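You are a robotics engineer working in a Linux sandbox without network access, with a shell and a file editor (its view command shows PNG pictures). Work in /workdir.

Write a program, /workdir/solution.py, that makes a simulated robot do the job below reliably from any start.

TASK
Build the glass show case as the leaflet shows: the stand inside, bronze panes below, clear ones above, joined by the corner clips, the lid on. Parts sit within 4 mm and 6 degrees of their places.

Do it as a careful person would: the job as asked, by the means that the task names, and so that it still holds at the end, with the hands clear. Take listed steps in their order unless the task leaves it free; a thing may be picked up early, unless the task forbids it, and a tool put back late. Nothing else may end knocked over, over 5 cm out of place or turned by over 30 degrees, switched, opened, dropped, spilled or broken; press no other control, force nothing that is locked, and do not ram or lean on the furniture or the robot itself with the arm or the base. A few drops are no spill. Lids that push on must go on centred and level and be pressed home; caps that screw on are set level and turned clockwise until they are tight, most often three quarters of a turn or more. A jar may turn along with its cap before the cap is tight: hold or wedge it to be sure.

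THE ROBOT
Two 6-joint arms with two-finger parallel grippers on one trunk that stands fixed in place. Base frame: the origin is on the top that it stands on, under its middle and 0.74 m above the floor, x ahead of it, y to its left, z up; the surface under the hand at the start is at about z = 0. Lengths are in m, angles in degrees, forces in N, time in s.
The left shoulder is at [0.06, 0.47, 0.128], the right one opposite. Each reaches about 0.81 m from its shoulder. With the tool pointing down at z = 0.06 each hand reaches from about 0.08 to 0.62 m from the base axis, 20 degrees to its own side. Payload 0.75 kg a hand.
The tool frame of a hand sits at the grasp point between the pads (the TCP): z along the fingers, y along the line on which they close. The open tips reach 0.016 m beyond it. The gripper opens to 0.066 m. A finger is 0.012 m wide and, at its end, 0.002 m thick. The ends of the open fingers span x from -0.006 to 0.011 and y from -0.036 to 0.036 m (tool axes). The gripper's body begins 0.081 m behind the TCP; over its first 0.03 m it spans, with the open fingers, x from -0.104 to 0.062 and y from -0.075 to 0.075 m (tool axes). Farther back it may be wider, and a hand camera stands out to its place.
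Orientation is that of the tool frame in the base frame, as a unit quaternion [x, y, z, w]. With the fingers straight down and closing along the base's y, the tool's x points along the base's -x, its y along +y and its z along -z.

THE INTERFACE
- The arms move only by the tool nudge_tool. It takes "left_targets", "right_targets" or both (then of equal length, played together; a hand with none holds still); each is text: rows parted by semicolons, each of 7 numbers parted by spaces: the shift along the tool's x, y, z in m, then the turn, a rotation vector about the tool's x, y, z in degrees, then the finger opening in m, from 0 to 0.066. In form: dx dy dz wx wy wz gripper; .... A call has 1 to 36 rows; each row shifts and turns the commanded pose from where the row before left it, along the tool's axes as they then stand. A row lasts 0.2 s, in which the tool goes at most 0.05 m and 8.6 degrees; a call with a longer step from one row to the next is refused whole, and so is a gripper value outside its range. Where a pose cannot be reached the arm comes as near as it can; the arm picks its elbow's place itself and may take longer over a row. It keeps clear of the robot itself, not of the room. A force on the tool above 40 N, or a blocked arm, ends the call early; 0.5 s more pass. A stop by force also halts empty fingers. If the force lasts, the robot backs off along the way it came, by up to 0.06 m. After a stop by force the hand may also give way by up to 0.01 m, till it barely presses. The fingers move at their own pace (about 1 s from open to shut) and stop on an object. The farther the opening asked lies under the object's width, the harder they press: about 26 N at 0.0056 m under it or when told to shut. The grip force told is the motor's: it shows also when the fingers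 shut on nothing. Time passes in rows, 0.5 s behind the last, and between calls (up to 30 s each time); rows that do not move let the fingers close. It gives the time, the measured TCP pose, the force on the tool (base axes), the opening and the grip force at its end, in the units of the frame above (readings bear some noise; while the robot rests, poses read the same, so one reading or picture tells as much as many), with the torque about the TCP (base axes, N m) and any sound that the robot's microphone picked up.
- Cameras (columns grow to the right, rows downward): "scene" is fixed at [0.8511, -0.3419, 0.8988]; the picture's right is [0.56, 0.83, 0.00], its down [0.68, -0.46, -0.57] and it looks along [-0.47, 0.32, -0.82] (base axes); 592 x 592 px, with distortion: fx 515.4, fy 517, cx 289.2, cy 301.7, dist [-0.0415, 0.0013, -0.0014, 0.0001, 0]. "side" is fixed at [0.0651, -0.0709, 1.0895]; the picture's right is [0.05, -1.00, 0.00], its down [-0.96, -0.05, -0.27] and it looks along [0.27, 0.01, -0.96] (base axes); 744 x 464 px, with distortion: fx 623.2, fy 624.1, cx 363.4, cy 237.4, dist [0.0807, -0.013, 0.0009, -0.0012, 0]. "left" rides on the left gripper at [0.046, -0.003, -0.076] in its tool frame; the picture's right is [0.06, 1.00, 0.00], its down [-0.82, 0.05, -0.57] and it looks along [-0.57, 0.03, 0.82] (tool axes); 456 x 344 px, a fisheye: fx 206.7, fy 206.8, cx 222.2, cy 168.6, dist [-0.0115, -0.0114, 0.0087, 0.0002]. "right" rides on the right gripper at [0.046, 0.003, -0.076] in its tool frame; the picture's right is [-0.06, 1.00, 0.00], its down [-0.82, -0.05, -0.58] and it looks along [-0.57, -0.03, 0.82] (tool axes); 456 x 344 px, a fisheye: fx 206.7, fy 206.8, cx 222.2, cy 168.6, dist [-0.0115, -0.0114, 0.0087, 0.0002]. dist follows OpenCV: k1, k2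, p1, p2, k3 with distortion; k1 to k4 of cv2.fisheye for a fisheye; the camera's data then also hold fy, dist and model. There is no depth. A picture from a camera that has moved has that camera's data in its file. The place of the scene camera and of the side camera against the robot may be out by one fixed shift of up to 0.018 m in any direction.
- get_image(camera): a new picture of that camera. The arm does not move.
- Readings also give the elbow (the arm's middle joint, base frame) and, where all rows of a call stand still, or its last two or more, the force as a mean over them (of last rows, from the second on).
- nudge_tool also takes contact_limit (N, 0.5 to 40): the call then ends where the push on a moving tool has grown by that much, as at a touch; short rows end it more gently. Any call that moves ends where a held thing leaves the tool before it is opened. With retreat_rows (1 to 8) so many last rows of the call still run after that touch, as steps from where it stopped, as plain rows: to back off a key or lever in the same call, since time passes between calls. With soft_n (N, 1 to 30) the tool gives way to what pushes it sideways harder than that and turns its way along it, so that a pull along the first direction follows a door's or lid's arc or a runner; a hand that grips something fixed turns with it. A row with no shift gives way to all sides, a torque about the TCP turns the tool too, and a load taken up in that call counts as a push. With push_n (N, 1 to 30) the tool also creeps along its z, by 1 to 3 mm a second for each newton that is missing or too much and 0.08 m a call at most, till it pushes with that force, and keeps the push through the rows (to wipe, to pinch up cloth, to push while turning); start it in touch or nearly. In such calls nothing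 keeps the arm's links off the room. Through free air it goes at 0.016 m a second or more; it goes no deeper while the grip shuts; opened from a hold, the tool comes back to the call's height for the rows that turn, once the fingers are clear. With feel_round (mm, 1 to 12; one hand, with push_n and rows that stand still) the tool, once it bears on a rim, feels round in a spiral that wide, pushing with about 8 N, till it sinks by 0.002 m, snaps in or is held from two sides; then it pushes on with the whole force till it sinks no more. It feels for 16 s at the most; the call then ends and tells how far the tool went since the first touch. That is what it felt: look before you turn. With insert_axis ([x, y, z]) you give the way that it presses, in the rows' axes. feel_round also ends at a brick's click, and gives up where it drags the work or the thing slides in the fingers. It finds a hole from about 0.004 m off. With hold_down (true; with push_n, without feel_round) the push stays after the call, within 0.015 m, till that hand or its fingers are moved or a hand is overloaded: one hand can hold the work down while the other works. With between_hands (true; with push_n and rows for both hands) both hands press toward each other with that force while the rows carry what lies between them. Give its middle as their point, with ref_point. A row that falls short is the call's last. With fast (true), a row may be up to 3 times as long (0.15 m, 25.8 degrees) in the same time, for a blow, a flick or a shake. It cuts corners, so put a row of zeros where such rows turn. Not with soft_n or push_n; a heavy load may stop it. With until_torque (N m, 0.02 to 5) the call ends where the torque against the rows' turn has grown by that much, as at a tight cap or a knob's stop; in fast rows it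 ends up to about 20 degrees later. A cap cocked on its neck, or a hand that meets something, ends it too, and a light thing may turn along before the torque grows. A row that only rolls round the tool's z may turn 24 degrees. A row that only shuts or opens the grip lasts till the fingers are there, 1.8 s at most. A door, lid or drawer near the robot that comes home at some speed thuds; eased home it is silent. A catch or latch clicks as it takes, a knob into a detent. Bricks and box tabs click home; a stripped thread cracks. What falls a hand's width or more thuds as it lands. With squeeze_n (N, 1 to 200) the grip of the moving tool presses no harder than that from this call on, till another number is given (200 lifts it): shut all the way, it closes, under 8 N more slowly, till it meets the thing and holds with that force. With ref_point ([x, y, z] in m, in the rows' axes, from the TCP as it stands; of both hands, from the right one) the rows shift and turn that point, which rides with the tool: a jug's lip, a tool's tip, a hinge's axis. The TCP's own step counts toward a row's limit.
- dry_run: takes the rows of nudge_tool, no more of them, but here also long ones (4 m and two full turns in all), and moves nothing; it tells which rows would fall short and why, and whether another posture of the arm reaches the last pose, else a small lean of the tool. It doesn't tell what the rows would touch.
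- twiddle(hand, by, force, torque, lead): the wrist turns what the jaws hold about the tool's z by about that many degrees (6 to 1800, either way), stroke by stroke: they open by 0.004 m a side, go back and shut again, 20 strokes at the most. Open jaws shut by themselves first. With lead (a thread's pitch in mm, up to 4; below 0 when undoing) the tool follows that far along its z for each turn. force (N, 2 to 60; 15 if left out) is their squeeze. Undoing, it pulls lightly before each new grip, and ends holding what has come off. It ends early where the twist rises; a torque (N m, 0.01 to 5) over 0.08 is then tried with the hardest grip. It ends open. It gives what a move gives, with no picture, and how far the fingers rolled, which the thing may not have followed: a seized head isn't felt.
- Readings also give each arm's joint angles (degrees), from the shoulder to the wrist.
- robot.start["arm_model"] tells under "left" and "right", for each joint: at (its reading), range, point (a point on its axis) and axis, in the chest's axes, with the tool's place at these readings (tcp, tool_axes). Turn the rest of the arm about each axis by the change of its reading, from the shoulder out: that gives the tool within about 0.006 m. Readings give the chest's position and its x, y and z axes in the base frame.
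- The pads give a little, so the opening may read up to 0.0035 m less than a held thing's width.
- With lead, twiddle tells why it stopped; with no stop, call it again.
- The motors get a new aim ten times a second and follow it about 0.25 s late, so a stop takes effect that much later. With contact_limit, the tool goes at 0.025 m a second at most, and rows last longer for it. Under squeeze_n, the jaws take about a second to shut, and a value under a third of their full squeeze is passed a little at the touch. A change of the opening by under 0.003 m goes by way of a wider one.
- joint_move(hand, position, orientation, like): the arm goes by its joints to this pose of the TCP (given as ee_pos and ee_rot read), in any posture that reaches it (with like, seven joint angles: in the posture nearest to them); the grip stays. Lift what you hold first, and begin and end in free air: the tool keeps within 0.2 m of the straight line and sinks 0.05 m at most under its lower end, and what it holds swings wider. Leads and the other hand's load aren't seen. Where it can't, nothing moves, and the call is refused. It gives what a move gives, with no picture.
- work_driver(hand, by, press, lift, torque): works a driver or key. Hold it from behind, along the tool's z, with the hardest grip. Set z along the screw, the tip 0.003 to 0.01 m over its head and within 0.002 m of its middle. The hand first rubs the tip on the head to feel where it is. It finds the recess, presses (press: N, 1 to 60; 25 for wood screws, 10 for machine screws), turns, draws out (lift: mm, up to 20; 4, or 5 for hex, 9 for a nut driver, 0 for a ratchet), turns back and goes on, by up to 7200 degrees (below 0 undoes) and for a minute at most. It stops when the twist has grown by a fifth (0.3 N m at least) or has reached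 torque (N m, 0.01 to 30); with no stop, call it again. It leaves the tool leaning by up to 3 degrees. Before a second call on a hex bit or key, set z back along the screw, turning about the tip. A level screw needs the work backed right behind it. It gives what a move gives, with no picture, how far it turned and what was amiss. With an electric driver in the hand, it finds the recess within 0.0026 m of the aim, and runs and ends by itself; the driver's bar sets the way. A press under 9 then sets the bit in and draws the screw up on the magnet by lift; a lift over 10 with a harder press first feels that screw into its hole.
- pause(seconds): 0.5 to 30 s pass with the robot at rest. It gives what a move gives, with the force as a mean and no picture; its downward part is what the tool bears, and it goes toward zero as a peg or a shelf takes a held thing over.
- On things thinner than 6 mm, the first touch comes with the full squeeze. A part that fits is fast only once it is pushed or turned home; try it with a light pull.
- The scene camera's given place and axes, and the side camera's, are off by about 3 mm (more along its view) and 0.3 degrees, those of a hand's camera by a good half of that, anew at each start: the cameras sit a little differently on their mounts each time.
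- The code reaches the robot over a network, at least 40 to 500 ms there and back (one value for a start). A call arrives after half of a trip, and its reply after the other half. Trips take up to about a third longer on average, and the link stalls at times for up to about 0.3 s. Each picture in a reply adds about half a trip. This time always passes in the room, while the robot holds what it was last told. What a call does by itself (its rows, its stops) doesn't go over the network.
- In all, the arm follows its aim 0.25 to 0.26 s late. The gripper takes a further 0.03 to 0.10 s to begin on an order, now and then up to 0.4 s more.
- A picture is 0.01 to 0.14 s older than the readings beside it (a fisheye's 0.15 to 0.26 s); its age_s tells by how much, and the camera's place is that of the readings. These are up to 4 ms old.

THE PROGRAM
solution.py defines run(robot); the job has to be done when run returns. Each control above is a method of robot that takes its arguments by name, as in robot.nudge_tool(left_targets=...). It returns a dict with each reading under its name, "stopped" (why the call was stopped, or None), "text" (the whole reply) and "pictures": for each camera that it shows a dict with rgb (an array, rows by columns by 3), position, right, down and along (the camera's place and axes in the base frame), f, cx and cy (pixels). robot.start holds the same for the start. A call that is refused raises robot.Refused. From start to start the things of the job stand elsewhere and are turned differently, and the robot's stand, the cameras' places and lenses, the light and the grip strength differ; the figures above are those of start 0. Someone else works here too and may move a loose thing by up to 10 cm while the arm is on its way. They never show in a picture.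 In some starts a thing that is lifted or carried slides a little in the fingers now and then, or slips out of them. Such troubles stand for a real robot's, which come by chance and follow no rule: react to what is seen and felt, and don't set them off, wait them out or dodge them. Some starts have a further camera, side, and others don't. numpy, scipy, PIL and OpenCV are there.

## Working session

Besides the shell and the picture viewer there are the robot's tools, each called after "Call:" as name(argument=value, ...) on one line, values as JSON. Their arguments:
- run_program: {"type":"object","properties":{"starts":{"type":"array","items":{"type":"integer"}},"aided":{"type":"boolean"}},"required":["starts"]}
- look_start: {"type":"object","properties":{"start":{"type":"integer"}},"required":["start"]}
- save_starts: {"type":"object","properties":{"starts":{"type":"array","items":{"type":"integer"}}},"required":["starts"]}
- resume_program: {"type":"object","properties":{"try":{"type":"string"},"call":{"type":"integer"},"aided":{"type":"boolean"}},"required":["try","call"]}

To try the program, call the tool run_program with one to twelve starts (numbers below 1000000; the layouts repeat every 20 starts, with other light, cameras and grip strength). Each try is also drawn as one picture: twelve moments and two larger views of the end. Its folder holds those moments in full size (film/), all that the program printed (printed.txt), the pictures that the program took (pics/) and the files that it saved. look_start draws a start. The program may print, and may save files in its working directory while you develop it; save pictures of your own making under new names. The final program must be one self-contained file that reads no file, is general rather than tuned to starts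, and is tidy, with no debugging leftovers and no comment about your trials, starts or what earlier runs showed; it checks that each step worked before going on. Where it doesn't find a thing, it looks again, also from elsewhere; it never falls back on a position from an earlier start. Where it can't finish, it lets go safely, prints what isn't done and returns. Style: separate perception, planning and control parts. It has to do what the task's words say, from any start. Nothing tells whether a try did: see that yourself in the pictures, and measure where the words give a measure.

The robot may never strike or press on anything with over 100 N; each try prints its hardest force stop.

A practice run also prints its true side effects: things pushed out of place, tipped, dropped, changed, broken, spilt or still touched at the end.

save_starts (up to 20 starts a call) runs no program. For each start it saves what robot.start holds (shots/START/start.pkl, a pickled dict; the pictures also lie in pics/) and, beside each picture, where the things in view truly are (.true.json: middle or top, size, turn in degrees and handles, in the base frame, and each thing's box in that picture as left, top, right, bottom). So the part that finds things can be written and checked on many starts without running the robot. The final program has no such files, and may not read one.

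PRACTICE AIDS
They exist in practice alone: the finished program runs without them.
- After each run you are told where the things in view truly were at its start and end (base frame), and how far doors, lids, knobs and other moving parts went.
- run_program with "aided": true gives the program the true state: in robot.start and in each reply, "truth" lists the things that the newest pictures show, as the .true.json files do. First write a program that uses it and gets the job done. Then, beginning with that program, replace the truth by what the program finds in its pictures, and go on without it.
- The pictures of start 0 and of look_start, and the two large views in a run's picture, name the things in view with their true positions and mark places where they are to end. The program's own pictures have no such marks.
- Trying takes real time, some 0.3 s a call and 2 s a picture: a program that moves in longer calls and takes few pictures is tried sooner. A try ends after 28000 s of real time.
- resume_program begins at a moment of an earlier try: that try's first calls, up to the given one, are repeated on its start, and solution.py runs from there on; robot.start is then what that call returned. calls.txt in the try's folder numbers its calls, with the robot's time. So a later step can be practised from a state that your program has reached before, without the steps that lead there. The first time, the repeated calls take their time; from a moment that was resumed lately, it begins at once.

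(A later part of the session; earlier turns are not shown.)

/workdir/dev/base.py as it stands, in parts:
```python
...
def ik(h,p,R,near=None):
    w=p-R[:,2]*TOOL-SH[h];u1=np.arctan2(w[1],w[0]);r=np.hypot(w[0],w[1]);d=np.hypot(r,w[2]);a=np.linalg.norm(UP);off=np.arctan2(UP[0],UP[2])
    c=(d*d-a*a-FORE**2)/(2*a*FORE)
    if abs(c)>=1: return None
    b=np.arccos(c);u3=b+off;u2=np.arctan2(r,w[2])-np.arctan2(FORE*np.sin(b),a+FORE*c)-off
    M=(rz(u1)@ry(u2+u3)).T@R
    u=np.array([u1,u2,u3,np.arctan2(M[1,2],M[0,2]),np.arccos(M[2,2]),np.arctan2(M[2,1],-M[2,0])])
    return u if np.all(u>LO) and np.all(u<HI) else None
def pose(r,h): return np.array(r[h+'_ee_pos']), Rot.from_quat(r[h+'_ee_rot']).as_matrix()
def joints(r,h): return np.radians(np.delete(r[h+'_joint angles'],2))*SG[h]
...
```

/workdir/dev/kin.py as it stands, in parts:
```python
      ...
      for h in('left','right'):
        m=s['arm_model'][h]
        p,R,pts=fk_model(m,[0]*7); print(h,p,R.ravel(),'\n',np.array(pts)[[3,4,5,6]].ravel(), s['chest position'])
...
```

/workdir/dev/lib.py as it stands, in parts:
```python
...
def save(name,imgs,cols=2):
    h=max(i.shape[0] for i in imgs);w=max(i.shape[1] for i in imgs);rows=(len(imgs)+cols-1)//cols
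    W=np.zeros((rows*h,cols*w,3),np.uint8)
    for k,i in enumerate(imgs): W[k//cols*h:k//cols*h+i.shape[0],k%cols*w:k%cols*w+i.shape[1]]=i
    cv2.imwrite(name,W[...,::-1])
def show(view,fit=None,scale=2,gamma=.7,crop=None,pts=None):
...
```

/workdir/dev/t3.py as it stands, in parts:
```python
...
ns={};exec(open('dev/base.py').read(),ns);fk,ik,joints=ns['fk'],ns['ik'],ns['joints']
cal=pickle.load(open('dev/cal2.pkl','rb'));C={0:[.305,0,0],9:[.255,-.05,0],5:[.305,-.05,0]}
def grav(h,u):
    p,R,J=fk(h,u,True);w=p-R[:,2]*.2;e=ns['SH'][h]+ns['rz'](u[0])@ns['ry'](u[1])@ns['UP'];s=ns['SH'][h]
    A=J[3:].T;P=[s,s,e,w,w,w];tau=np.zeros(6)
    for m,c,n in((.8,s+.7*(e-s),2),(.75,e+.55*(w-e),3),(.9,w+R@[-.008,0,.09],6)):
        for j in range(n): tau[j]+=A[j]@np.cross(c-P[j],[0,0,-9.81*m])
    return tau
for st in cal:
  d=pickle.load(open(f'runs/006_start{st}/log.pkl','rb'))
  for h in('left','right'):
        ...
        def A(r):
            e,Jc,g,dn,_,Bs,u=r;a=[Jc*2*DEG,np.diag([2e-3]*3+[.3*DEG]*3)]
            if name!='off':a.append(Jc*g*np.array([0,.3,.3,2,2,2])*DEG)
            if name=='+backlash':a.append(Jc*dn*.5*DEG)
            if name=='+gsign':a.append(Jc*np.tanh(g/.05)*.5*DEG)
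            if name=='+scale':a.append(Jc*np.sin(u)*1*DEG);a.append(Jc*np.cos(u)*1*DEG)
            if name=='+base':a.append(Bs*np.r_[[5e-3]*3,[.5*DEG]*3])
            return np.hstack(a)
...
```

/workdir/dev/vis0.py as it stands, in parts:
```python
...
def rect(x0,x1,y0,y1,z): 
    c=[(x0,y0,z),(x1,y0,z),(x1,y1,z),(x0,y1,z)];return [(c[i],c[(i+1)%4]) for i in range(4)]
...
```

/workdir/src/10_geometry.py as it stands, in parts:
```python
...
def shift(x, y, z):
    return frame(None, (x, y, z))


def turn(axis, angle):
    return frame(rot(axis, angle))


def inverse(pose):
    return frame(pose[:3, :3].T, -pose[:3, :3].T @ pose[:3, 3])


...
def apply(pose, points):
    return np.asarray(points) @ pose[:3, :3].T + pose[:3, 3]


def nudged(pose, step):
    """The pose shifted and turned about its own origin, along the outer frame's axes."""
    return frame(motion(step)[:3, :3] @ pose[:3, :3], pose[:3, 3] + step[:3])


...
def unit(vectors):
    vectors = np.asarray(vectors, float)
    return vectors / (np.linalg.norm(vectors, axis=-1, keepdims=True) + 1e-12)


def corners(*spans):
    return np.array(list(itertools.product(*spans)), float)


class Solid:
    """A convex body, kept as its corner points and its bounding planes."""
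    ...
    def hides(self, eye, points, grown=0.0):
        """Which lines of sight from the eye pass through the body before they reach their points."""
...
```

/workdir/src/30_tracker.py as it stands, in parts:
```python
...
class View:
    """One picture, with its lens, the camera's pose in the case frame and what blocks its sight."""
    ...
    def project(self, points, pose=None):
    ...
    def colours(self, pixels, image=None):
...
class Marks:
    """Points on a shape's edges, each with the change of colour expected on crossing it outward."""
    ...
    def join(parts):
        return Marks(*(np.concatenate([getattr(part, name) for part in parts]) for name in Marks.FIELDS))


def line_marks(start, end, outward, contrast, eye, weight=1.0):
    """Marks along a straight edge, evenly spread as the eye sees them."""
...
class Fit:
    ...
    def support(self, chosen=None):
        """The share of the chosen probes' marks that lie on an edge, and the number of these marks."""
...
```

View /workdir/v/a.png

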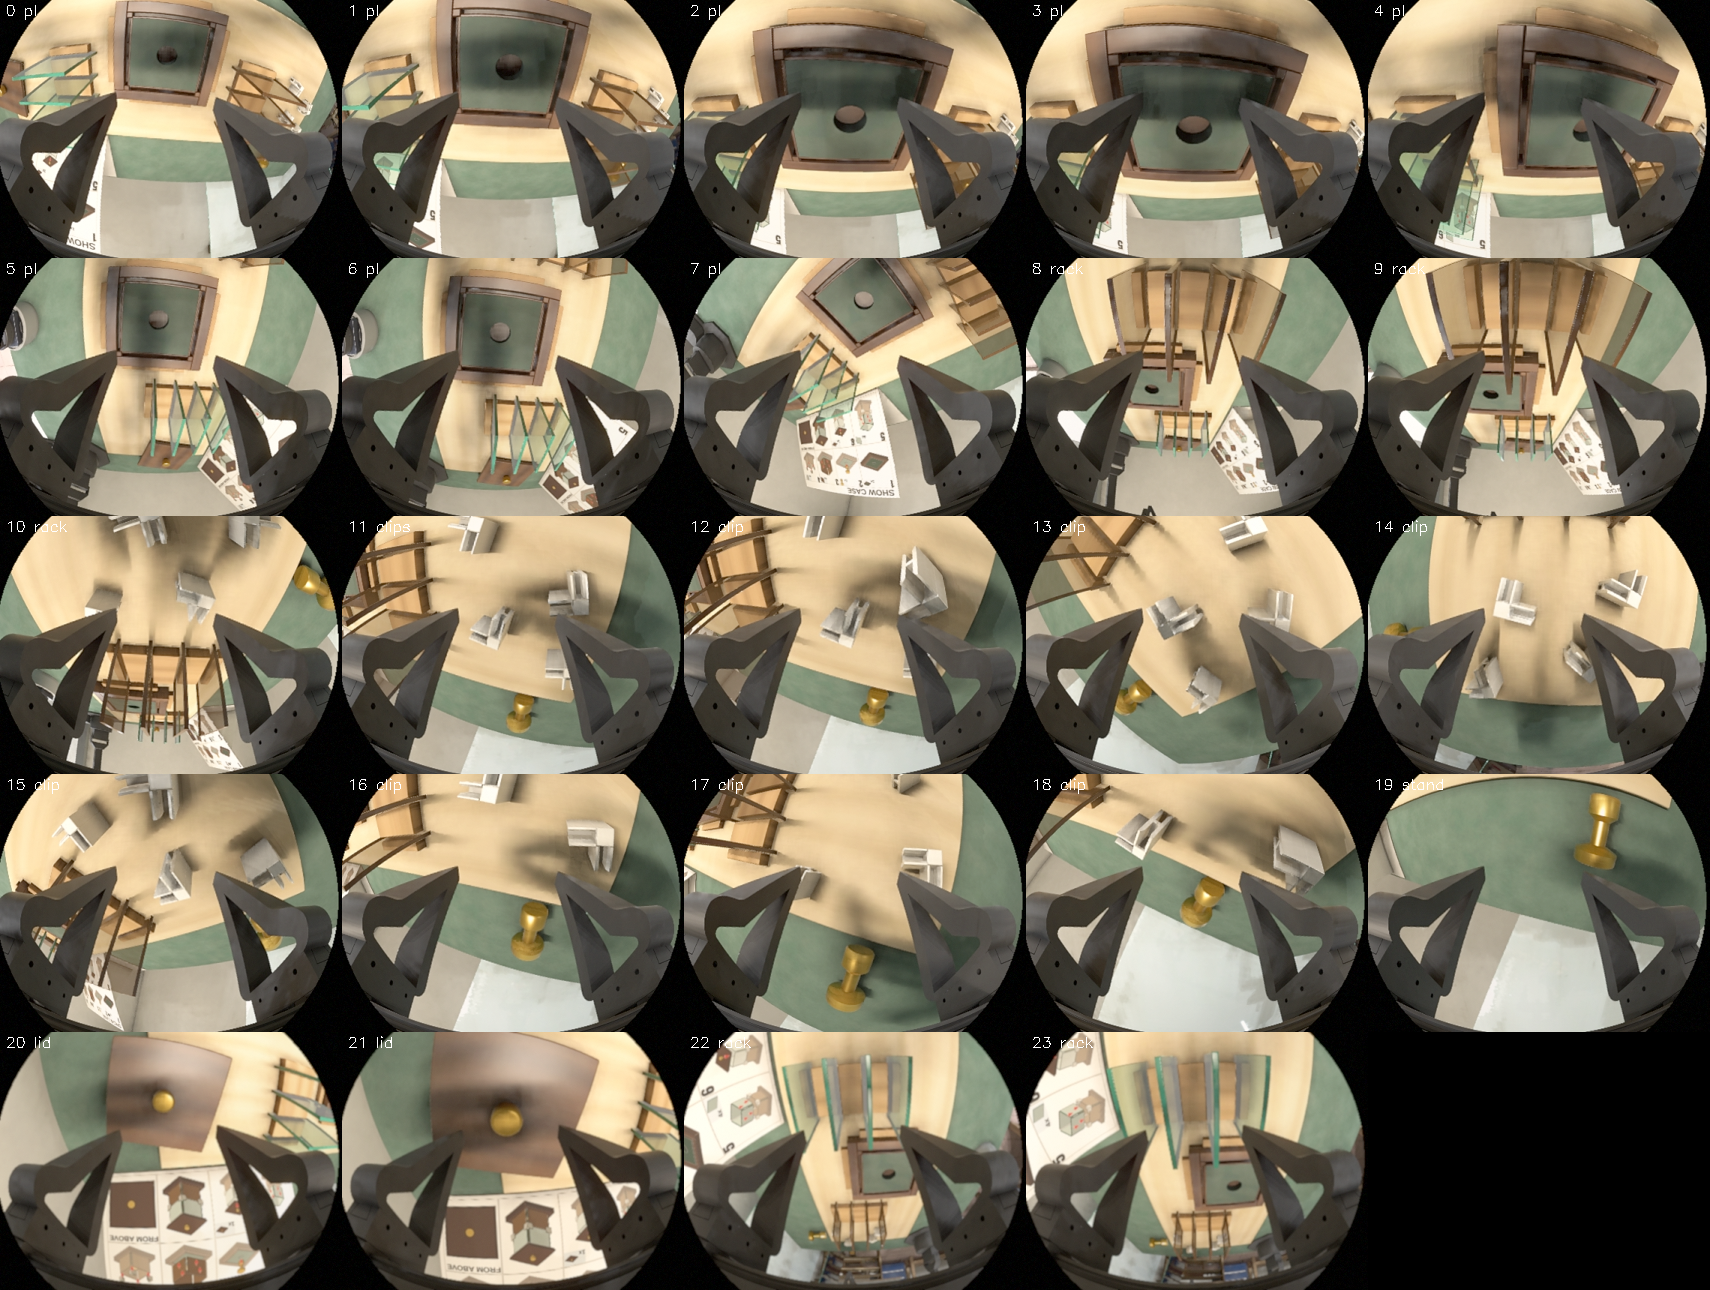

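```bash
cd /workdir; cat > dev/t5.py <<'E'
exec(open('dev/lib.py').read())
from scipy.optimize import least_squares
d=pickle.load(open('runs/004_start0/log.pkl','rb'))
def model(p):
    a,L,h,m,s,c,w=p
    E=[];S=[box((-a,a),(-a,a),(-h,h))]
    for sw in (lambda x,y,z:(x,y,z),lambda x,y,z:(y,x,z)):
        for sg in(1,-1):
            prof=[(a,h),(m,h),(s,h-c),(s,c-h),(m,-h),(a,-h)]
            S.append(Solid([sw(x,sg*n,z) for x in(a-1e-4,L) for n,z in prof]))
            for i,(n,z) in enumerate(prof):
                E.append((sw(a,sg*n,z),sw(L,sg*n,z)))
                n2,z2=prof[(i+1)%6]
                if i==2:
                    E.append((sw(L,sg*s,h-c),sw(L,sg*s,w)));E.append((sw(L,sg*s,c-h),sw(L,sg*s,-w)))
                else: E.append((sw(L,sg*n,z),sw(L,sg*n2,z2)))
            E.append((sw(L,-s,sg*w),sw(L,s,sg*w)))
            for z in (w,-w):E.append((sw(a,sg*s,z),sw(L,sg*s,z)))
            E.append((sw(-a,-a,sg*h),sw(a,-a,sg*h)));E.append((sw(a,-m,sg*h),sw(a,m,sg*h)))
        S.append(Solid([sw(*q) for q in corners((a-1e-4,L),(-s-1e-4,s+1e-4),(-w,w))]))
    E+= [((-a,-a,-h),(-a,-a,h)),((a,a,-h),(a,a,h))]
    return np.array(E),S
class Sh:
    def __init__(s,p): s.E,s.S=model(p)
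    def marks(s,eye):
        m=Marks.join([line_marks(a,b,np.cross(b-a,a-eye)/np.linalg.norm(np.cross(b-a,a-eye)),ANY,eye) for a,b in s.E])
        g=np.ones(len(m.points),bool)
        for so in s.S: g&=~so.hides(eye,m.points,-.05*MM)
        return m[g]
p0=np.array([5.5,23.5,15.5,4.7,3,5,1])*MM
sh=Sh(p0);ims=[];out=[]
for k,p in enumerate(d['pics']):
    v=View(p['p']);best=None
    for q in ([0,1,2,3] if k==0 else [qq]):
        P=shift(.347,.368,.0305)@turn(EZ,(16+90*q)*DEG)@shift(-.009,-.009,0)
        S=np.r_[[5*MM]*3,[3*DEG]*3]
        f=Fit(lambda x:[(v,v.pose,sh,nudged(P,x*S))],6,lambda x:[],(24,6,3),20000)
        if best is None or f.score>best[0].score: best=f,nudged(P,f.x*S),q
    f,P,qq=best;out.append((v,P));print(k,qq,f.support(),f.x)
    u=v.project(apply(P,[[.009,.009,0]]))[0]
    ims.append(show(v,f,4,.8,crop=(u[0]-50,u[1]-45,u[0]+50,u[1]+45)))
save('v/a.png',ims,4)
pickle.dump([o[1] for o in out],open('dev/clipP.pkl','wb'))
E
python3 dev/t5.py
```

```text
0 2 (np.float64(0.5511438353235303), np.float64(146.0)) [-0.49 -0.77 -0.11 -1.52  1.06  0.22]
1 2 (np.float64(0.4223489902806468), np.float64(176.0)) [ 0.    1.72 -0.33  0.46 -1.36 -0.19]
2 2 (np.float64(0.5096000544950984), np.float64(172.0)) [-0.33 -0.4  -0.15 -1.41  0.75  0.06]
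3 2 (np.float64(0.5270363800807887), np.float64(189.0)) [-1.77  1.03 -0.82 -0.77  1.04  0.12]
4 2 (np.float64(0.5391979110169944), np.float64(159.0)) [-0.45 -0.35  0.1  -1.32  0.47 -0.34]
5 2 (np.float64(0.5333481677333138), np.float64(176.0)) [-1.81 -0.1  -0.42 -1.4   1.33  0.07]
6 2 (np.float64(0.45580310721000306), np.float64(160.0)) [-0.63 -0.77  0.12 -1.2   1.13  0.08]
7 2 (np.float64(0.5263204970660329), np.float64(170.0)) [ 0.52  0.38 -0.29 -0.31  0.4   0.11]
8 2 (np.float64(0.561472312320675), np.float64(152.0)) [-0.64 -0.66  0.13 -1.08 -0.48  0.26]
9 2 (np.float64(0.5140375472751784), np.float64(145.0)) [ 1.27 -0.04  1.12  0.21 -0.7   0.81]
10 2 (np.float64(0.5406204535294723), np.float64(155.0)) [-0.9  -0.69 -0.59 -1.03  0.61  0.14]
11 2 (np.float64(0.6787107288144131), np.float64(152.0)) [ 0.86 -1.26  0.93 -1.28 -0.22  0.06]
12 2 (np.float64(0.5486638368210061), np.float64(149.0)) [-0.8  -0.38  0.1  -0.77  0.68 -0.22]
13 2 (np.float64(0.5544405940018624), np.float64(140.0)) [ 0.11 -1.12  0.62 -0.56 -0.94 -0.49]
```

View /workdir/v/a.png

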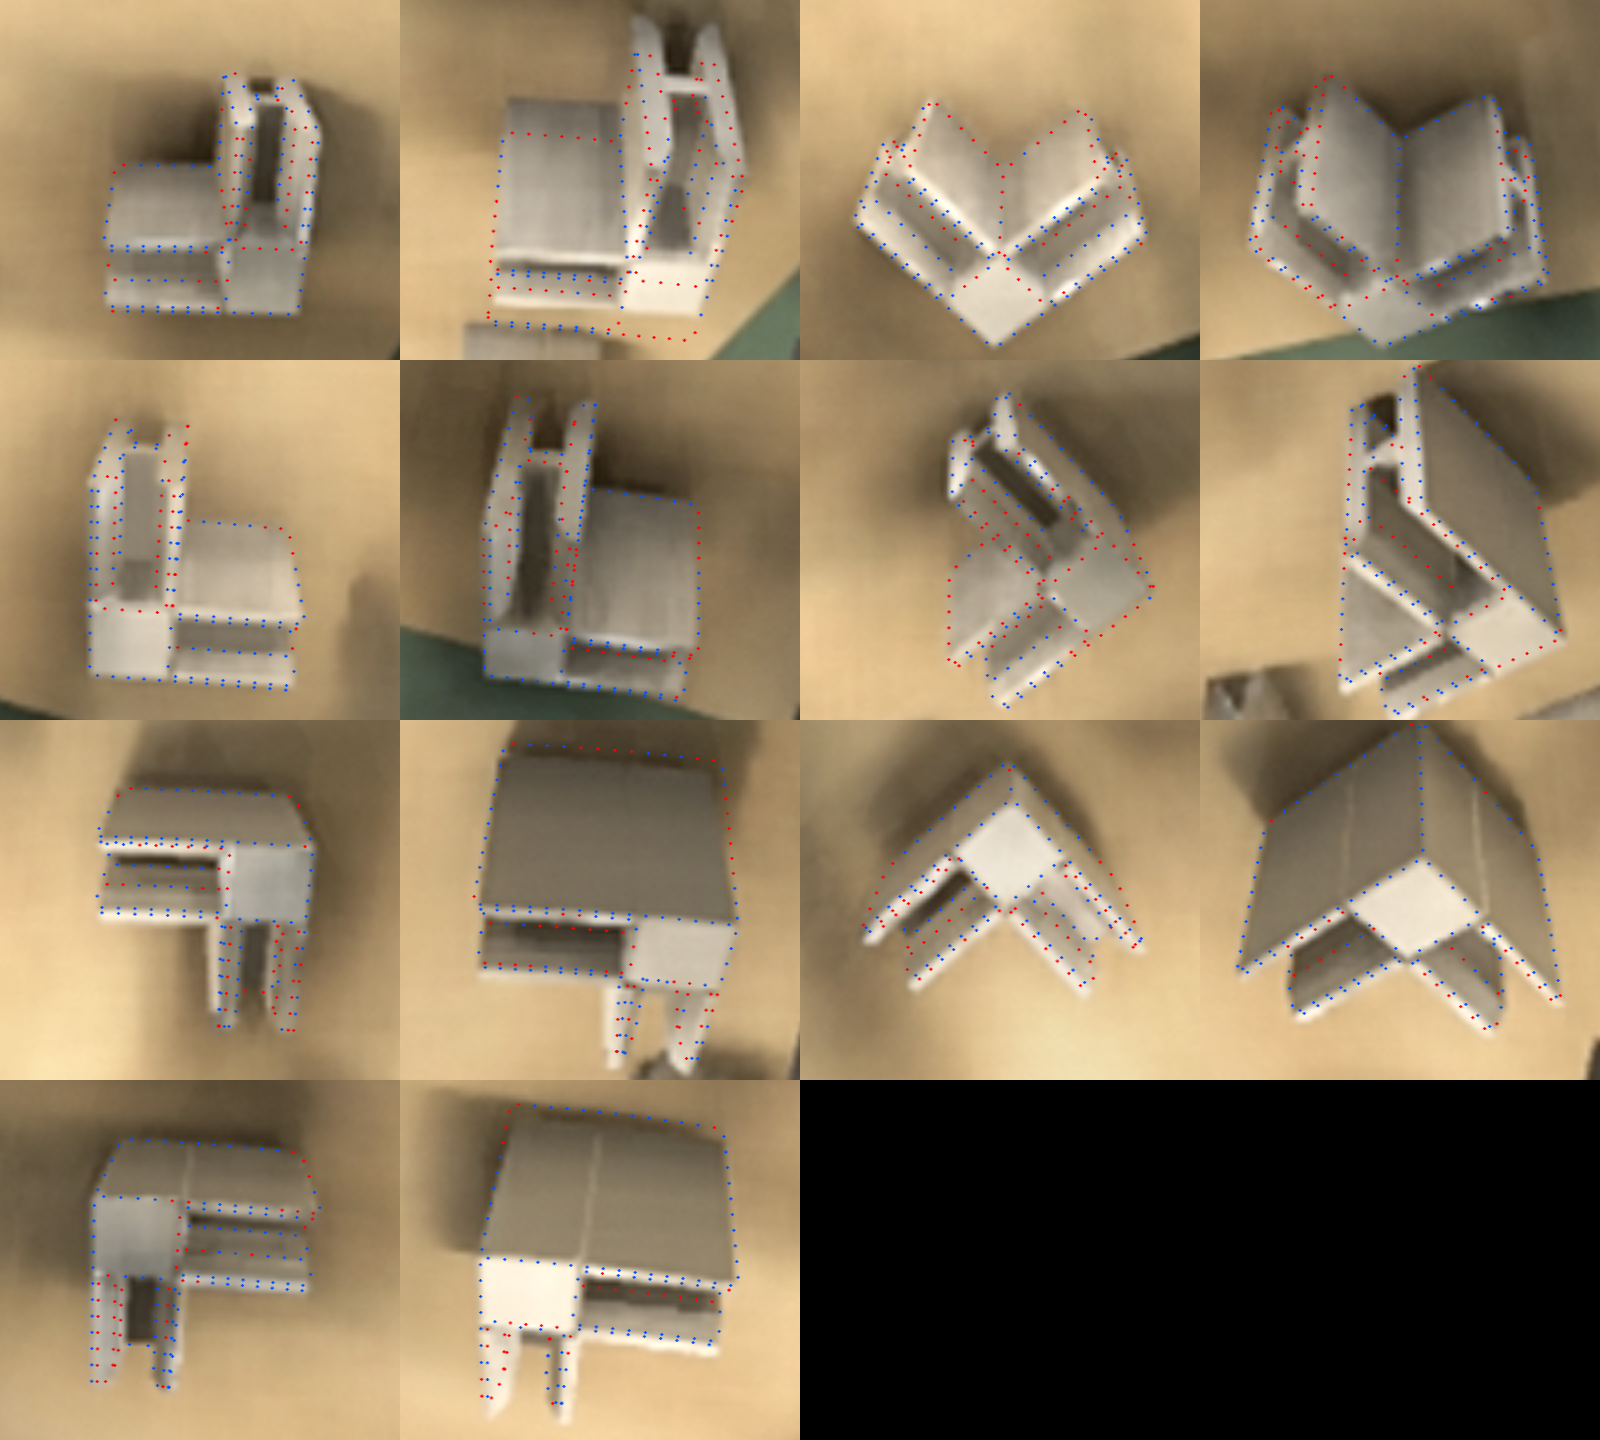

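```bash
cd /workdir; cat > dev/t6.py <<'E'
src=open('dev/t5.py').read().split("class Sh")[0];exec(src)
class Sh:
    def __init__(s,p): s.E,s.S=model(p)
    def marks(s,eye):
        ms=[]
        for a,b in s.E:
            n=unit(np.cross(b-a,a-eye))
            for sg in(1,-1): ms.append(line_marks(a,b,n*sg,[.8,0,-1.2],eye))
        m=Marks.join(ms)
        g=np.ones(len(m.points),bool);far=eye+(m.points+m.outward*.15*MM-eye)*3
        for so in s.S: g&=~so.hides(eye,far)
        return m[g]
p0=np.array([5.5,23.5,15.5,4.2,3,5,1])*MM
sh=Sh(p0);ims=[];rect=[]
for k,p in enumerate(d['pics']):
    v=View(p['p'])
    lg=np.log(v.smooth+8);keep=v.smooth
    v.smooth=(100+200*(lg-lg.mean(-1,keepdims=True))).astype(np.float32)
    P=shift(.347,.368,.0305)@turn(EZ,(16+180)*DEG)@shift(-.009,-.009,0)
    S=np.r_[[5*MM]*3,[3*DEG]*3]
    f=Fit(lambda x:[(v,v.pose,sh,nudged(P,x*S))],6,lambda x:[],(24,6,3),20000)
    P=nudged(P,f.x*S);print(k,f.support(),f.x)
    u=v.project(apply(P,[[.009,.009,0]]))[0]
    v2=View(p['p']);v.rgb=np.clip(v.smooth*2-80,0,255)
    ims.append(show(v,f,4,1,crop=(u[0]-50,u[1]-45,u[0]+50,u[1]+45)))
    eye=apply(inverse(P),v.pose[:3,3])
    for ax in(0,1):
        if unit(eye)[ax]>.4:
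            n,z=np.meshgrid(np.arange(-10,10,.1),np.arange(20,-20,-.1));Q=np.stack([n*0+23.5,n,z] if ax==0 else [n,n*0+23.5,z],-1)*MM
            im=v2.colours(v2.project(apply(P,Q)),v2.rgb).astype(np.uint8);im[::50,::2]=(255,0,0);im[::2,::50]=(255,0,0);rect.append(cv2.resize(im,None,fx=1.5,fy=1.5))
save('v/a.png',ims,4);save('v/b.png',rect,len(rect))
E
python3 dev/t6.py
```

```text
0 (np.float64(0.7842757672176444), np.float64(52.0)) [-0.7  -0.72  0.35 -0.95  1.19  0.12]
1 (np.float64(0.7612142274671518), np.float64(74.0)) [-1.01  1.48 -0.55 -0.25  0.42  0.58]
2 (np.float64(0.8413001350095383), np.float64(54.0)) [-0.38 -0.48 -0.1  -1.65  0.88  0.13]
3 (np.float64(0.6658556901650586), np.float64(58.0)) [-1.78  0.92 -0.8  -1.    1.34  0.19]
4 (np.float64(0.7912247716237848), np.float64(57.0)) [-0.45 -0.35  0.1  -1.46  0.72  0.02]
5 (np.float64(0.5615891126654087), np.float64(72.0)) [-1.72 -0.2  -0.47 -1.22  1.35  0.1 ]
6 (np.float64(0.7858116740161436), np.float64(56.0)) [-0.73 -0.79  0.19 -0.73  1.07  0.31]
7 (np.float64(0.7550878016047204), np.float64(62.0)) [ 0.3   0.44  0.22 -0.17  0.68  0.29]
8 (np.float64(0.7042052839290559), np.float64(57.0)) [-0.74 -0.73  0.33 -0.54  1.38 -0.37]
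9 (np.float64(0.6462255836772837), np.float64(85.0)) [ 1.54 -0.8   0.79  0.49  0.18 -0.2 ]
10 (np.float64(0.7491175246384267), np.float64(58.0)) [-0.93 -0.69 -0.05  0.05  0.34  0.16]
11 (np.float64(0.5237958006362436), np.float64(70.0)) [ 0.86 -1.28  1.14 -0.32 -0.82  0.64]
12 (np.float64(0.7487531712912276), np.float64(59.0)) [-0.83 -0.34  0.5  -0.8   0.04  0.72]
13 (np.float64(0.6806063662212032), np.float64(77.0)) [ 0.13 -1.19  1.17 -1.39  0.04  0.61]
```

View /workdir/v/a.png

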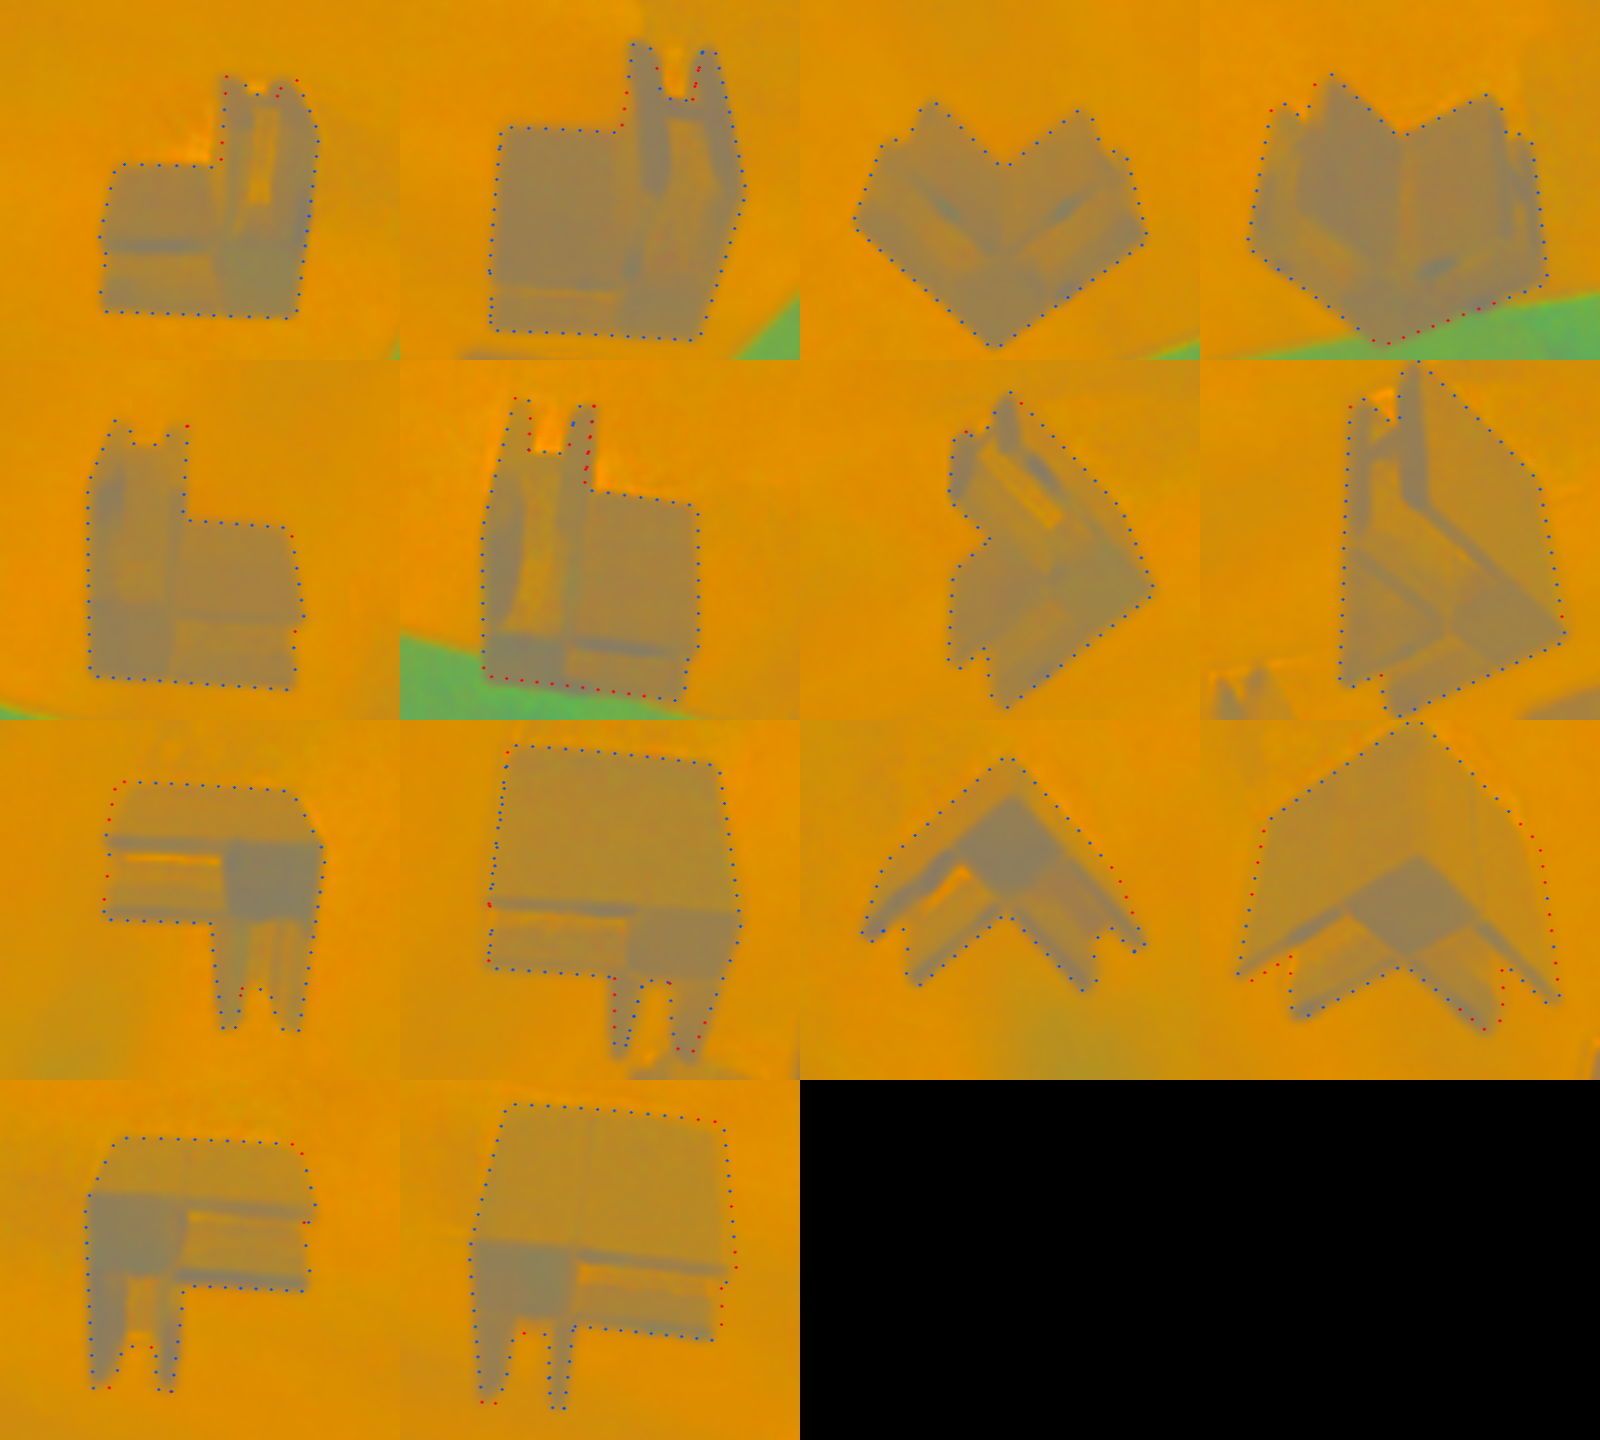

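View /workdir/v/b.png

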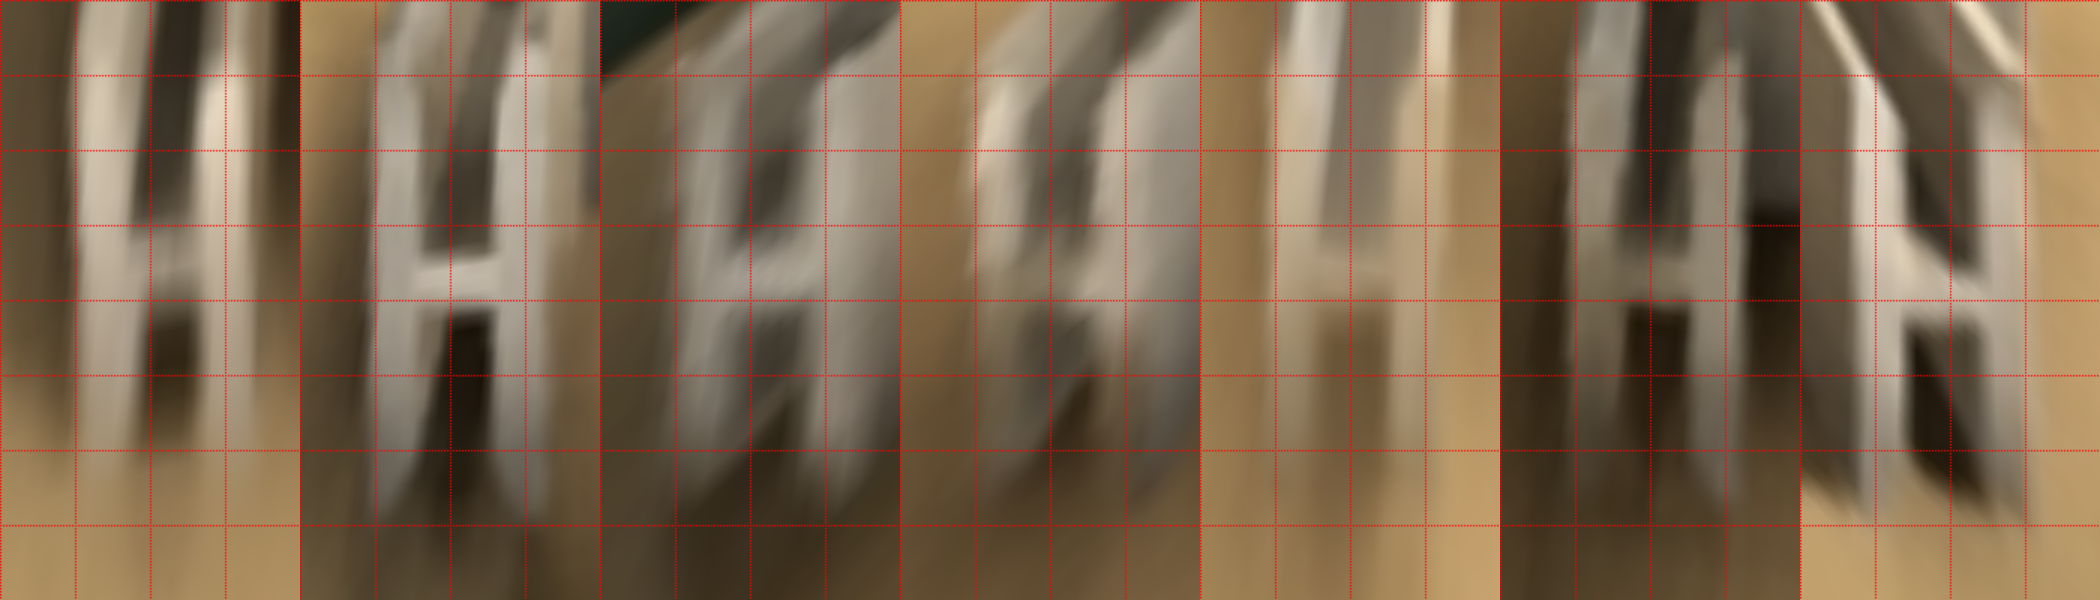

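```bash
cd /workdir; df -h . | tail -1; cat > dev/t7.py <<'E'
exec(open('dev/t3.py').read().split("for st in cal")[0].replace("cal=pickle.load(open('dev/cal2.pkl','rb'));",""))
for st in(0,5,9):
  d=pickle.load(open(f'runs/006_start{st}/log.pkl','rb'))
  for h in('left','right'):
    L=[l for l in d['log'] if l['h']==h];R=[]
    for a,b in zip(L,L[1:]):
        ca,cb=ik(h,*a['cmd']),ik(h,*b['cmd'])
        if ca is None or cb is None or b['tag']=='sync': continue
        u=joints(b['r'],h);R.append((cb-u,cb-ca,grav(h,u)))
    lag,mv,g=[np.array(x) for x in zip(*R)];o=[]
    for j in range(6):
        m=np.abs(mv[:,j])>3*DEG;s=np.sign(mv[m,j]);A=np.c_[s,g[m,j]] if j in(1,2,4) else np.c_[s]
        x=np.linalg.lstsq(A,lag[m,j]/DEG,rcond=None)[0];o.append('%s sd%.2f'%(x,(lag[m,j]/DEG-A@x).std()))
    print(st,h,' | '.join(o))
print(g.mean(0),g.std(0))
d=pickle.load(open('runs/004_start0/log.pkl','rb'));h='left'
for l in d['log'][:125]:
    if l['h']==h: c=ik(h,*l['cmd']);u=ik(h,*ns['pose'](l['r'],h));print(l['tag'],'%.1f'%l['r']['clock'],c/DEG,(c-u)/DEG)
print(d['start'].keys());print(d['start']['arm_model']['left']);print(d['log'][5]['r']['text'])
E
python3 dev/t7.py | awk 'NR<60 || NR>128'
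```

```text
/dev/vda        252G  1.8G   80G   3% /
0 left [0.12] sd0.11 | [ 0.92 -0.15] sd0.24 | [ 0.45 -0.18] sd0.34 | [0.16] sd0.15 | [ 0.17 -0.07] sd0.23 | [0.17] sd0.20
0 right [0.24] sd0.19 | [ 0.99 -0.18] sd0.24 | [ 0.47 -0.1 ] sd0.31 | [0.24] sd0.15 | [ 0.21 -0.39] sd0.24 | [0.32] sd0.25
5 left [0.14] sd0.12 | [ 0.93 -0.19] sd0.24 | [ 0.41 -0.06] sd0.35 | [0.12] sd0.20 | [ 0.24 -0.29] sd0.20 | [0.15] sd0.21
5 right [0.07] sd0.23 | [ 1.04 -0.16] sd0.16 | [ 0.53 -0.11] sd0.25 | [0.2] sd0.17 | [ 0.28 -0.02] sd0.20 | [0.21] sd0.24
9 left [0.09] sd0.12 | [ 0.95 -0.16] sd0.22 | [ 0.44 -0.16] sd0.31 | [0.16] sd0.16 | [ 0.22 -0.08] sd0.19 | [0.21] sd0.23
9 right [0.15] sd0.15 | [ 0.91 -0.15] sd0.25 | [ 0.44 -0.14] sd0.32 | [0.22] sd0.16 | [0.18 0.02] sd0.24 | [0.2] sd0.17
[ 0.    4.94  3.87 -0.07  0.04  0.  ] [0.   1.86 0.18 0.23 0.16 0.  ]
 2.7 [-58.11   6.15  90.    -0.72  63.86   2.09] [ 0.06 -1.02  0.3  -0.57 -0.37  0.55]
hyst 4.0 [-58.11   6.15  90.    -0.72  63.86   2.09] [ 0.08 -0.98  0.23 -0.58 -0.34  0.56]
hyst 5.3 [-57.71   5.75  90.4    0.08  64.66   2.89] [ 0.29 -0.95  0.14  0.    0.47  0.66]
hyst 6.6 [-57.31   5.35  90.8    0.88  65.46   3.69] [ 0.16 -1.    0.18  0.07  0.39  0.42]
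hyst 8.1 [-56.91   4.95  91.2    1.68  66.26   4.49] [ 0.14 -1.    0.28  0.3   0.31  0.23]
hyst 9.4 [-56.51   4.55  91.6    2.48  67.06   5.29] [ 0.16 -1.02  0.41  0.01  0.17  0.14]
hyst 10.7 [-56.11   4.15  92.     3.28  67.86   6.09] [ 0.06 -0.9   0.06  0.16  0.58 -0.01]
hyst 12.0 [-56.31   4.35  91.8    2.88  67.46   5.69] [-0.1  -0.62 -0.24 -0.09  0.13 -0.41]
hyst 13.3 [-56.51   4.55  91.6    2.48  67.06   5.29] [-0.05 -0.43 -0.36 -0.26 -0.32 -0.05]
hyst 14.6 [-56.71   4.75  91.4    2.08  66.66   4.89] [-0.07 -0.23 -0.46 -0.42 -0.32 -0.38]
hyst 15.9 [-56.91   4.95  91.2    1.68  66.26   4.49] [-0.23 -0.   -0.42 -0.04 -0.58 -0.33]
hyst 17.2 [-57.11   5.15  91.     1.28  65.86   4.09] [-0.1   0.25 -0.31 -0.09 -0.34  0.13]
hyst 18.7 [-57.31   5.35  90.8    0.88  65.46   3.69] [-0.1   0.45 -0.43 -0.12  0.18 -0.12]
hyst 20.0 [-57.51   5.55  90.6    0.48  65.06   3.29] [ 0.06  0.53 -0.12 -0.31 -0.47 -0.22]
hyst 21.3 [-57.71   5.75  90.4    0.08  64.66   2.89] [-0.11  0.82 -0.41 -0.17 -0.02 -0.17]
hyst 22.6 [-57.91   5.95  90.2   -0.32  64.26   2.49] [ 0.13  0.91 -0.44 -0.55 -0.48  0.39]
hyst 23.9 [-58.11   6.15  90.    -0.72  63.86   2.09] [-0.06  0.9  -0.54 -0.12 -0.34  0.03]
hyst 25.1 [-58.31   6.35  89.8   -1.12  63.46   1.69] [-0.04  0.76 -0.4  -0.24 -0.58 -0.39]
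hyst 26.4 [-58.51   6.55  89.6   -1.52  63.06   1.29] [-0.06  1.01 -0.62 -0.26 -0.04 -0.01]
hyst 27.7 [-58.71   6.75  89.4   -1.92  62.66   0.89] [-0.09  0.79 -0.42 -0.44 -0.41 -0.3 ]
hyst 29.0 [-58.91   6.95  89.2   -2.32  62.26   0.49] [-0.11  0.63 -0.27 -0.26 -0.64 -0.07]
hyst 30.3 [-59.11   7.15  89.    -2.72  61.86   0.09] [-0.11  0.87 -0.55 -0.33  0.08  0.18]
hyst 31.6 [-58.91   6.95  89.2   -2.32  62.26   0.49] [ 0.06  0.61 -0.25 -0.03  0.04  0.12]
hyst 32.9 [-58.61   6.65  89.5   -1.72  62.86   1.09] [ 0.12  0.34 -0.09  0.12  0.16  0.1 ]
hyst 34.2 [-58.31   6.35  89.8   -1.12  63.46   1.69] [ 0.06  0.04 -0.    0.1   0.5  -0.1 ]
hyst 35.5 [-58.01   6.05  90.1   -0.52  64.06   2.29] [ 0.23 -0.25  0.22 -0.15  0.04  0.48]
hyst 36.8 [-57.71   5.75  90.4    0.08  64.66   2.89] [ 0.2  -0.53  0.25  0.03  0.04  0.3 ]
hyst 38.1 [-57.41   5.45  90.7    0.68  65.26   3.49] [ 0.29 -0.85 -0.   -0.11  0.37  0.19]
hyst 39.4 [-57.11   5.15  91.     1.28  65.86   4.09] [ 0.05 -0.9   0.11  0.22  0.44  0.38]
hyst 40.7 [-58.11   6.15  90.    -0.72  63.86   2.09] [-0.08  0.16 -0.56 -0.21 -0.4   0.09]
hyst 42.0 [-56.11   4.15  92.     3.28  67.86   6.09] [ 0.18 -1.09  0.55  0.21 -0.21  0.23]
hyst 43.5 [-60.11   8.15  88.    -4.72  59.86  -1.91] [ 0.01  0.46  0.14 -0.3  -0.64 -0.21]
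hyst 44.8 [-58.11   6.15  90.    -0.72  63.86   2.09] [ 0.26 -1.18  0.58 -0.12  0.    0.13]
 47.5 [-35.31 -11.97 108.48   0.    83.49 -35.31] [-0.29 -0.59  0.66  0.48 -0.16 -0.81]
hyst 48.8 [-35.31 -11.97 108.48   0.    83.49 -35.31] [-0.3  -0.55  0.58  0.48 -0.12 -0.82]
hyst 50.1 [-34.91 -12.37 108.88   0.8   84.29 -34.51] [-0.47 -0.66  0.63  0.55 -0.03 -0.5 ]
hyst 51.4 [-34.51 -12.77 109.28   1.6   85.09 -33.71] [-0.09 -0.7   0.62  0.39  0.18 -0.09]
hyst 52.7 [-34.11 -13.17 109.68   2.4   85.89 -32.91] [-0.31 -0.64  0.54  0.56  0.07 -0.31]
hyst 54.0 [-33.71 -13.57 110.08   3.2   86.69 -32.11] [-0.17 -0.63  0.56  0.53  0.2  -0.17]
hyst 55.3 [-33.31 -13.97 110.48   4.    87.49 -31.31] [-0.24 -0.48  0.38  0.44  0.26 -0.35]
hyst 56.5 [-33.51 -13.77 110.28   3.6   87.09 -31.71] [-0.53 -0.21  0.16  0.55 -0.13 -0.77]
hyst 57.8 [-33.71 -13.57 110.08   3.2   86.69 -32.11] [-0.23 -0.11  0.05  0.07 -0.38 -0.2 ]
hyst 59.1 [-33.91 -13.37 109.88   2.8   86.29 -32.51] [-0.47  0.18 -0.19  0.19 -0.35 -0.56]
hyst 60.4 [-34.11 -13.17 109.68   2.4   85.89 -32.91] [-0.59  0.47 -0.41  0.36 -0.21 -0.58]
hyst 61.7 [-34.31 -12.97 109.48   2.    85.49 -33.31] [-0.59  0.64 -0.33  0.39 -0.46 -0.71]
hyst 63.0 [-34.51 -12.77 109.28   1.6   85.09 -33.71] [-0.62  0.85 -0.46  0.45 -0.37 -0.63]
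hyst 64.3 [-34.71 -12.57 109.08   1.2   84.69 -34.11] [-0.65  1.03 -0.55  0.4  -0.36 -0.89]
hyst 65.6 [-34.91 -12.37 108.88   0.8   84.29 -34.51] [-0.7   1.18 -0.62  0.52 -0.36 -0.73]
hyst 66.9 [-35.11 -12.17 108.68   0.4   83.89 -34.91] [-0.63  1.11 -0.64  0.53 -0.26 -0.79]
hyst 68.2 [-35.31 -11.97 108.48   0.    83.49 -35.31] [-0.47  1.16 -0.73  0.54 -0.2  -0.76]
hyst 69.5 [-35.51 -11.77 108.28  -0.4   83.09 -35.71] [-0.57  1.12 -0.61  0.48 -0.16 -0.64]
hyst 70.8 [-35.71 -11.57 108.08  -0.8   82.69 -36.11] [-0.38  0.96 -0.53  0.31 -0.03 -0.45]
```

```bash
cd /workdir; cat dev/e4.py; cat > dev/t4.py <<'E'
exec(open('dev/lib.py').read())
d=pickle.load(open('runs/006_start0/log.pkl','rb'))
ims=[]
for i,p in enumerate(d['pics']):
    if p['tag']!='cal': print(i,p['tag'],p['cam'],p['read'].get(p['cam']+'_width'))
sel=[p for p in d['pics'] if p['tag']!='cal' and p['cam']=='left'][:6]
for p in sel:
    v=View(p['p']);ims.append(show(v,None,2.2,.55,crop=(40,100,420,344)))
save('v/a.png',ims,2)
E
python3 dev/t4.py
```

```text
def run(robot):
    b=B(robot); c=np.array([t['centre'] for t in robot.start['truth'] if t['name']=='case plinth'][0])
    rng=np.random.default_rng(int(robot.start['left_ee_pos'][1]*1e4)%1000)
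    park={'left':([.3,.42,.25],down(-20)),'right':([.3,-.42,.25],down(20))}
    for h in SH: b.sync(h,*pose(robot.start,h))
    for h in SH: b.jgo(h,*park[h])
    b.pic('scene')
    for h,sg in(('left',1),('right',-1)):
        n=0
        while n<22:
            p=c+np.array([rng.uniform(-.12,.13),sg*rng.uniform(-.06,.3),rng.uniform(.14,.27)])
            R=down(rng.uniform(-180,180),rng.uniform(-45,40)); u=ik(h,p,R)
            if u is None or u[2]<np.radians(35) or abs(u[3])>1.5 or u[4]<.3 or u[4]>2.1 or abs(u[5])>2.8: continue
            cam=p+R@[.046,0,-.076];al=R@[-.57,0,.82];v=c-cam;v/=np.linalg.norm(v)
            if v@al<.8 or (v@(R@[-.82,0,-.57])>0 and abs(v@R[:,1])>.25): continue
            if jrows(h,b.cmd[h],u,0)[1]<.168: continue
            b.jgo(h,p,R); b.pic(h,'cal'); n+=1
            if n%6==0: b.pic('left' if h=='right' else 'right','other')
        b.jgo(h,*park[h])
        if h=='left' and abs(c[1])<.01:
            b.jgo(h,[.3,.33,.17],down(-90,25))
            for g in (.066,.045,.025,.011,.005,0,.066):
                b.go(h,*b.cmd[h],g=g,hold=6,quiet=True); b.pic(h,'finger')
            b.jgo(h,*park[h])
    b.save()
0  scene None
7 other right 0.0658
14 other right 0.0658
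21 other right 0.0658
26 finger left 0.0661
27 finger left 0.0451
28 finger left 0.0252
29 finger left 0.011
30 finger left 0.006
31 finger left 0.0001
32 finger left 0.0661
39 other left 0.0661
46 other left 0.0661
53 other left 0.0661
```

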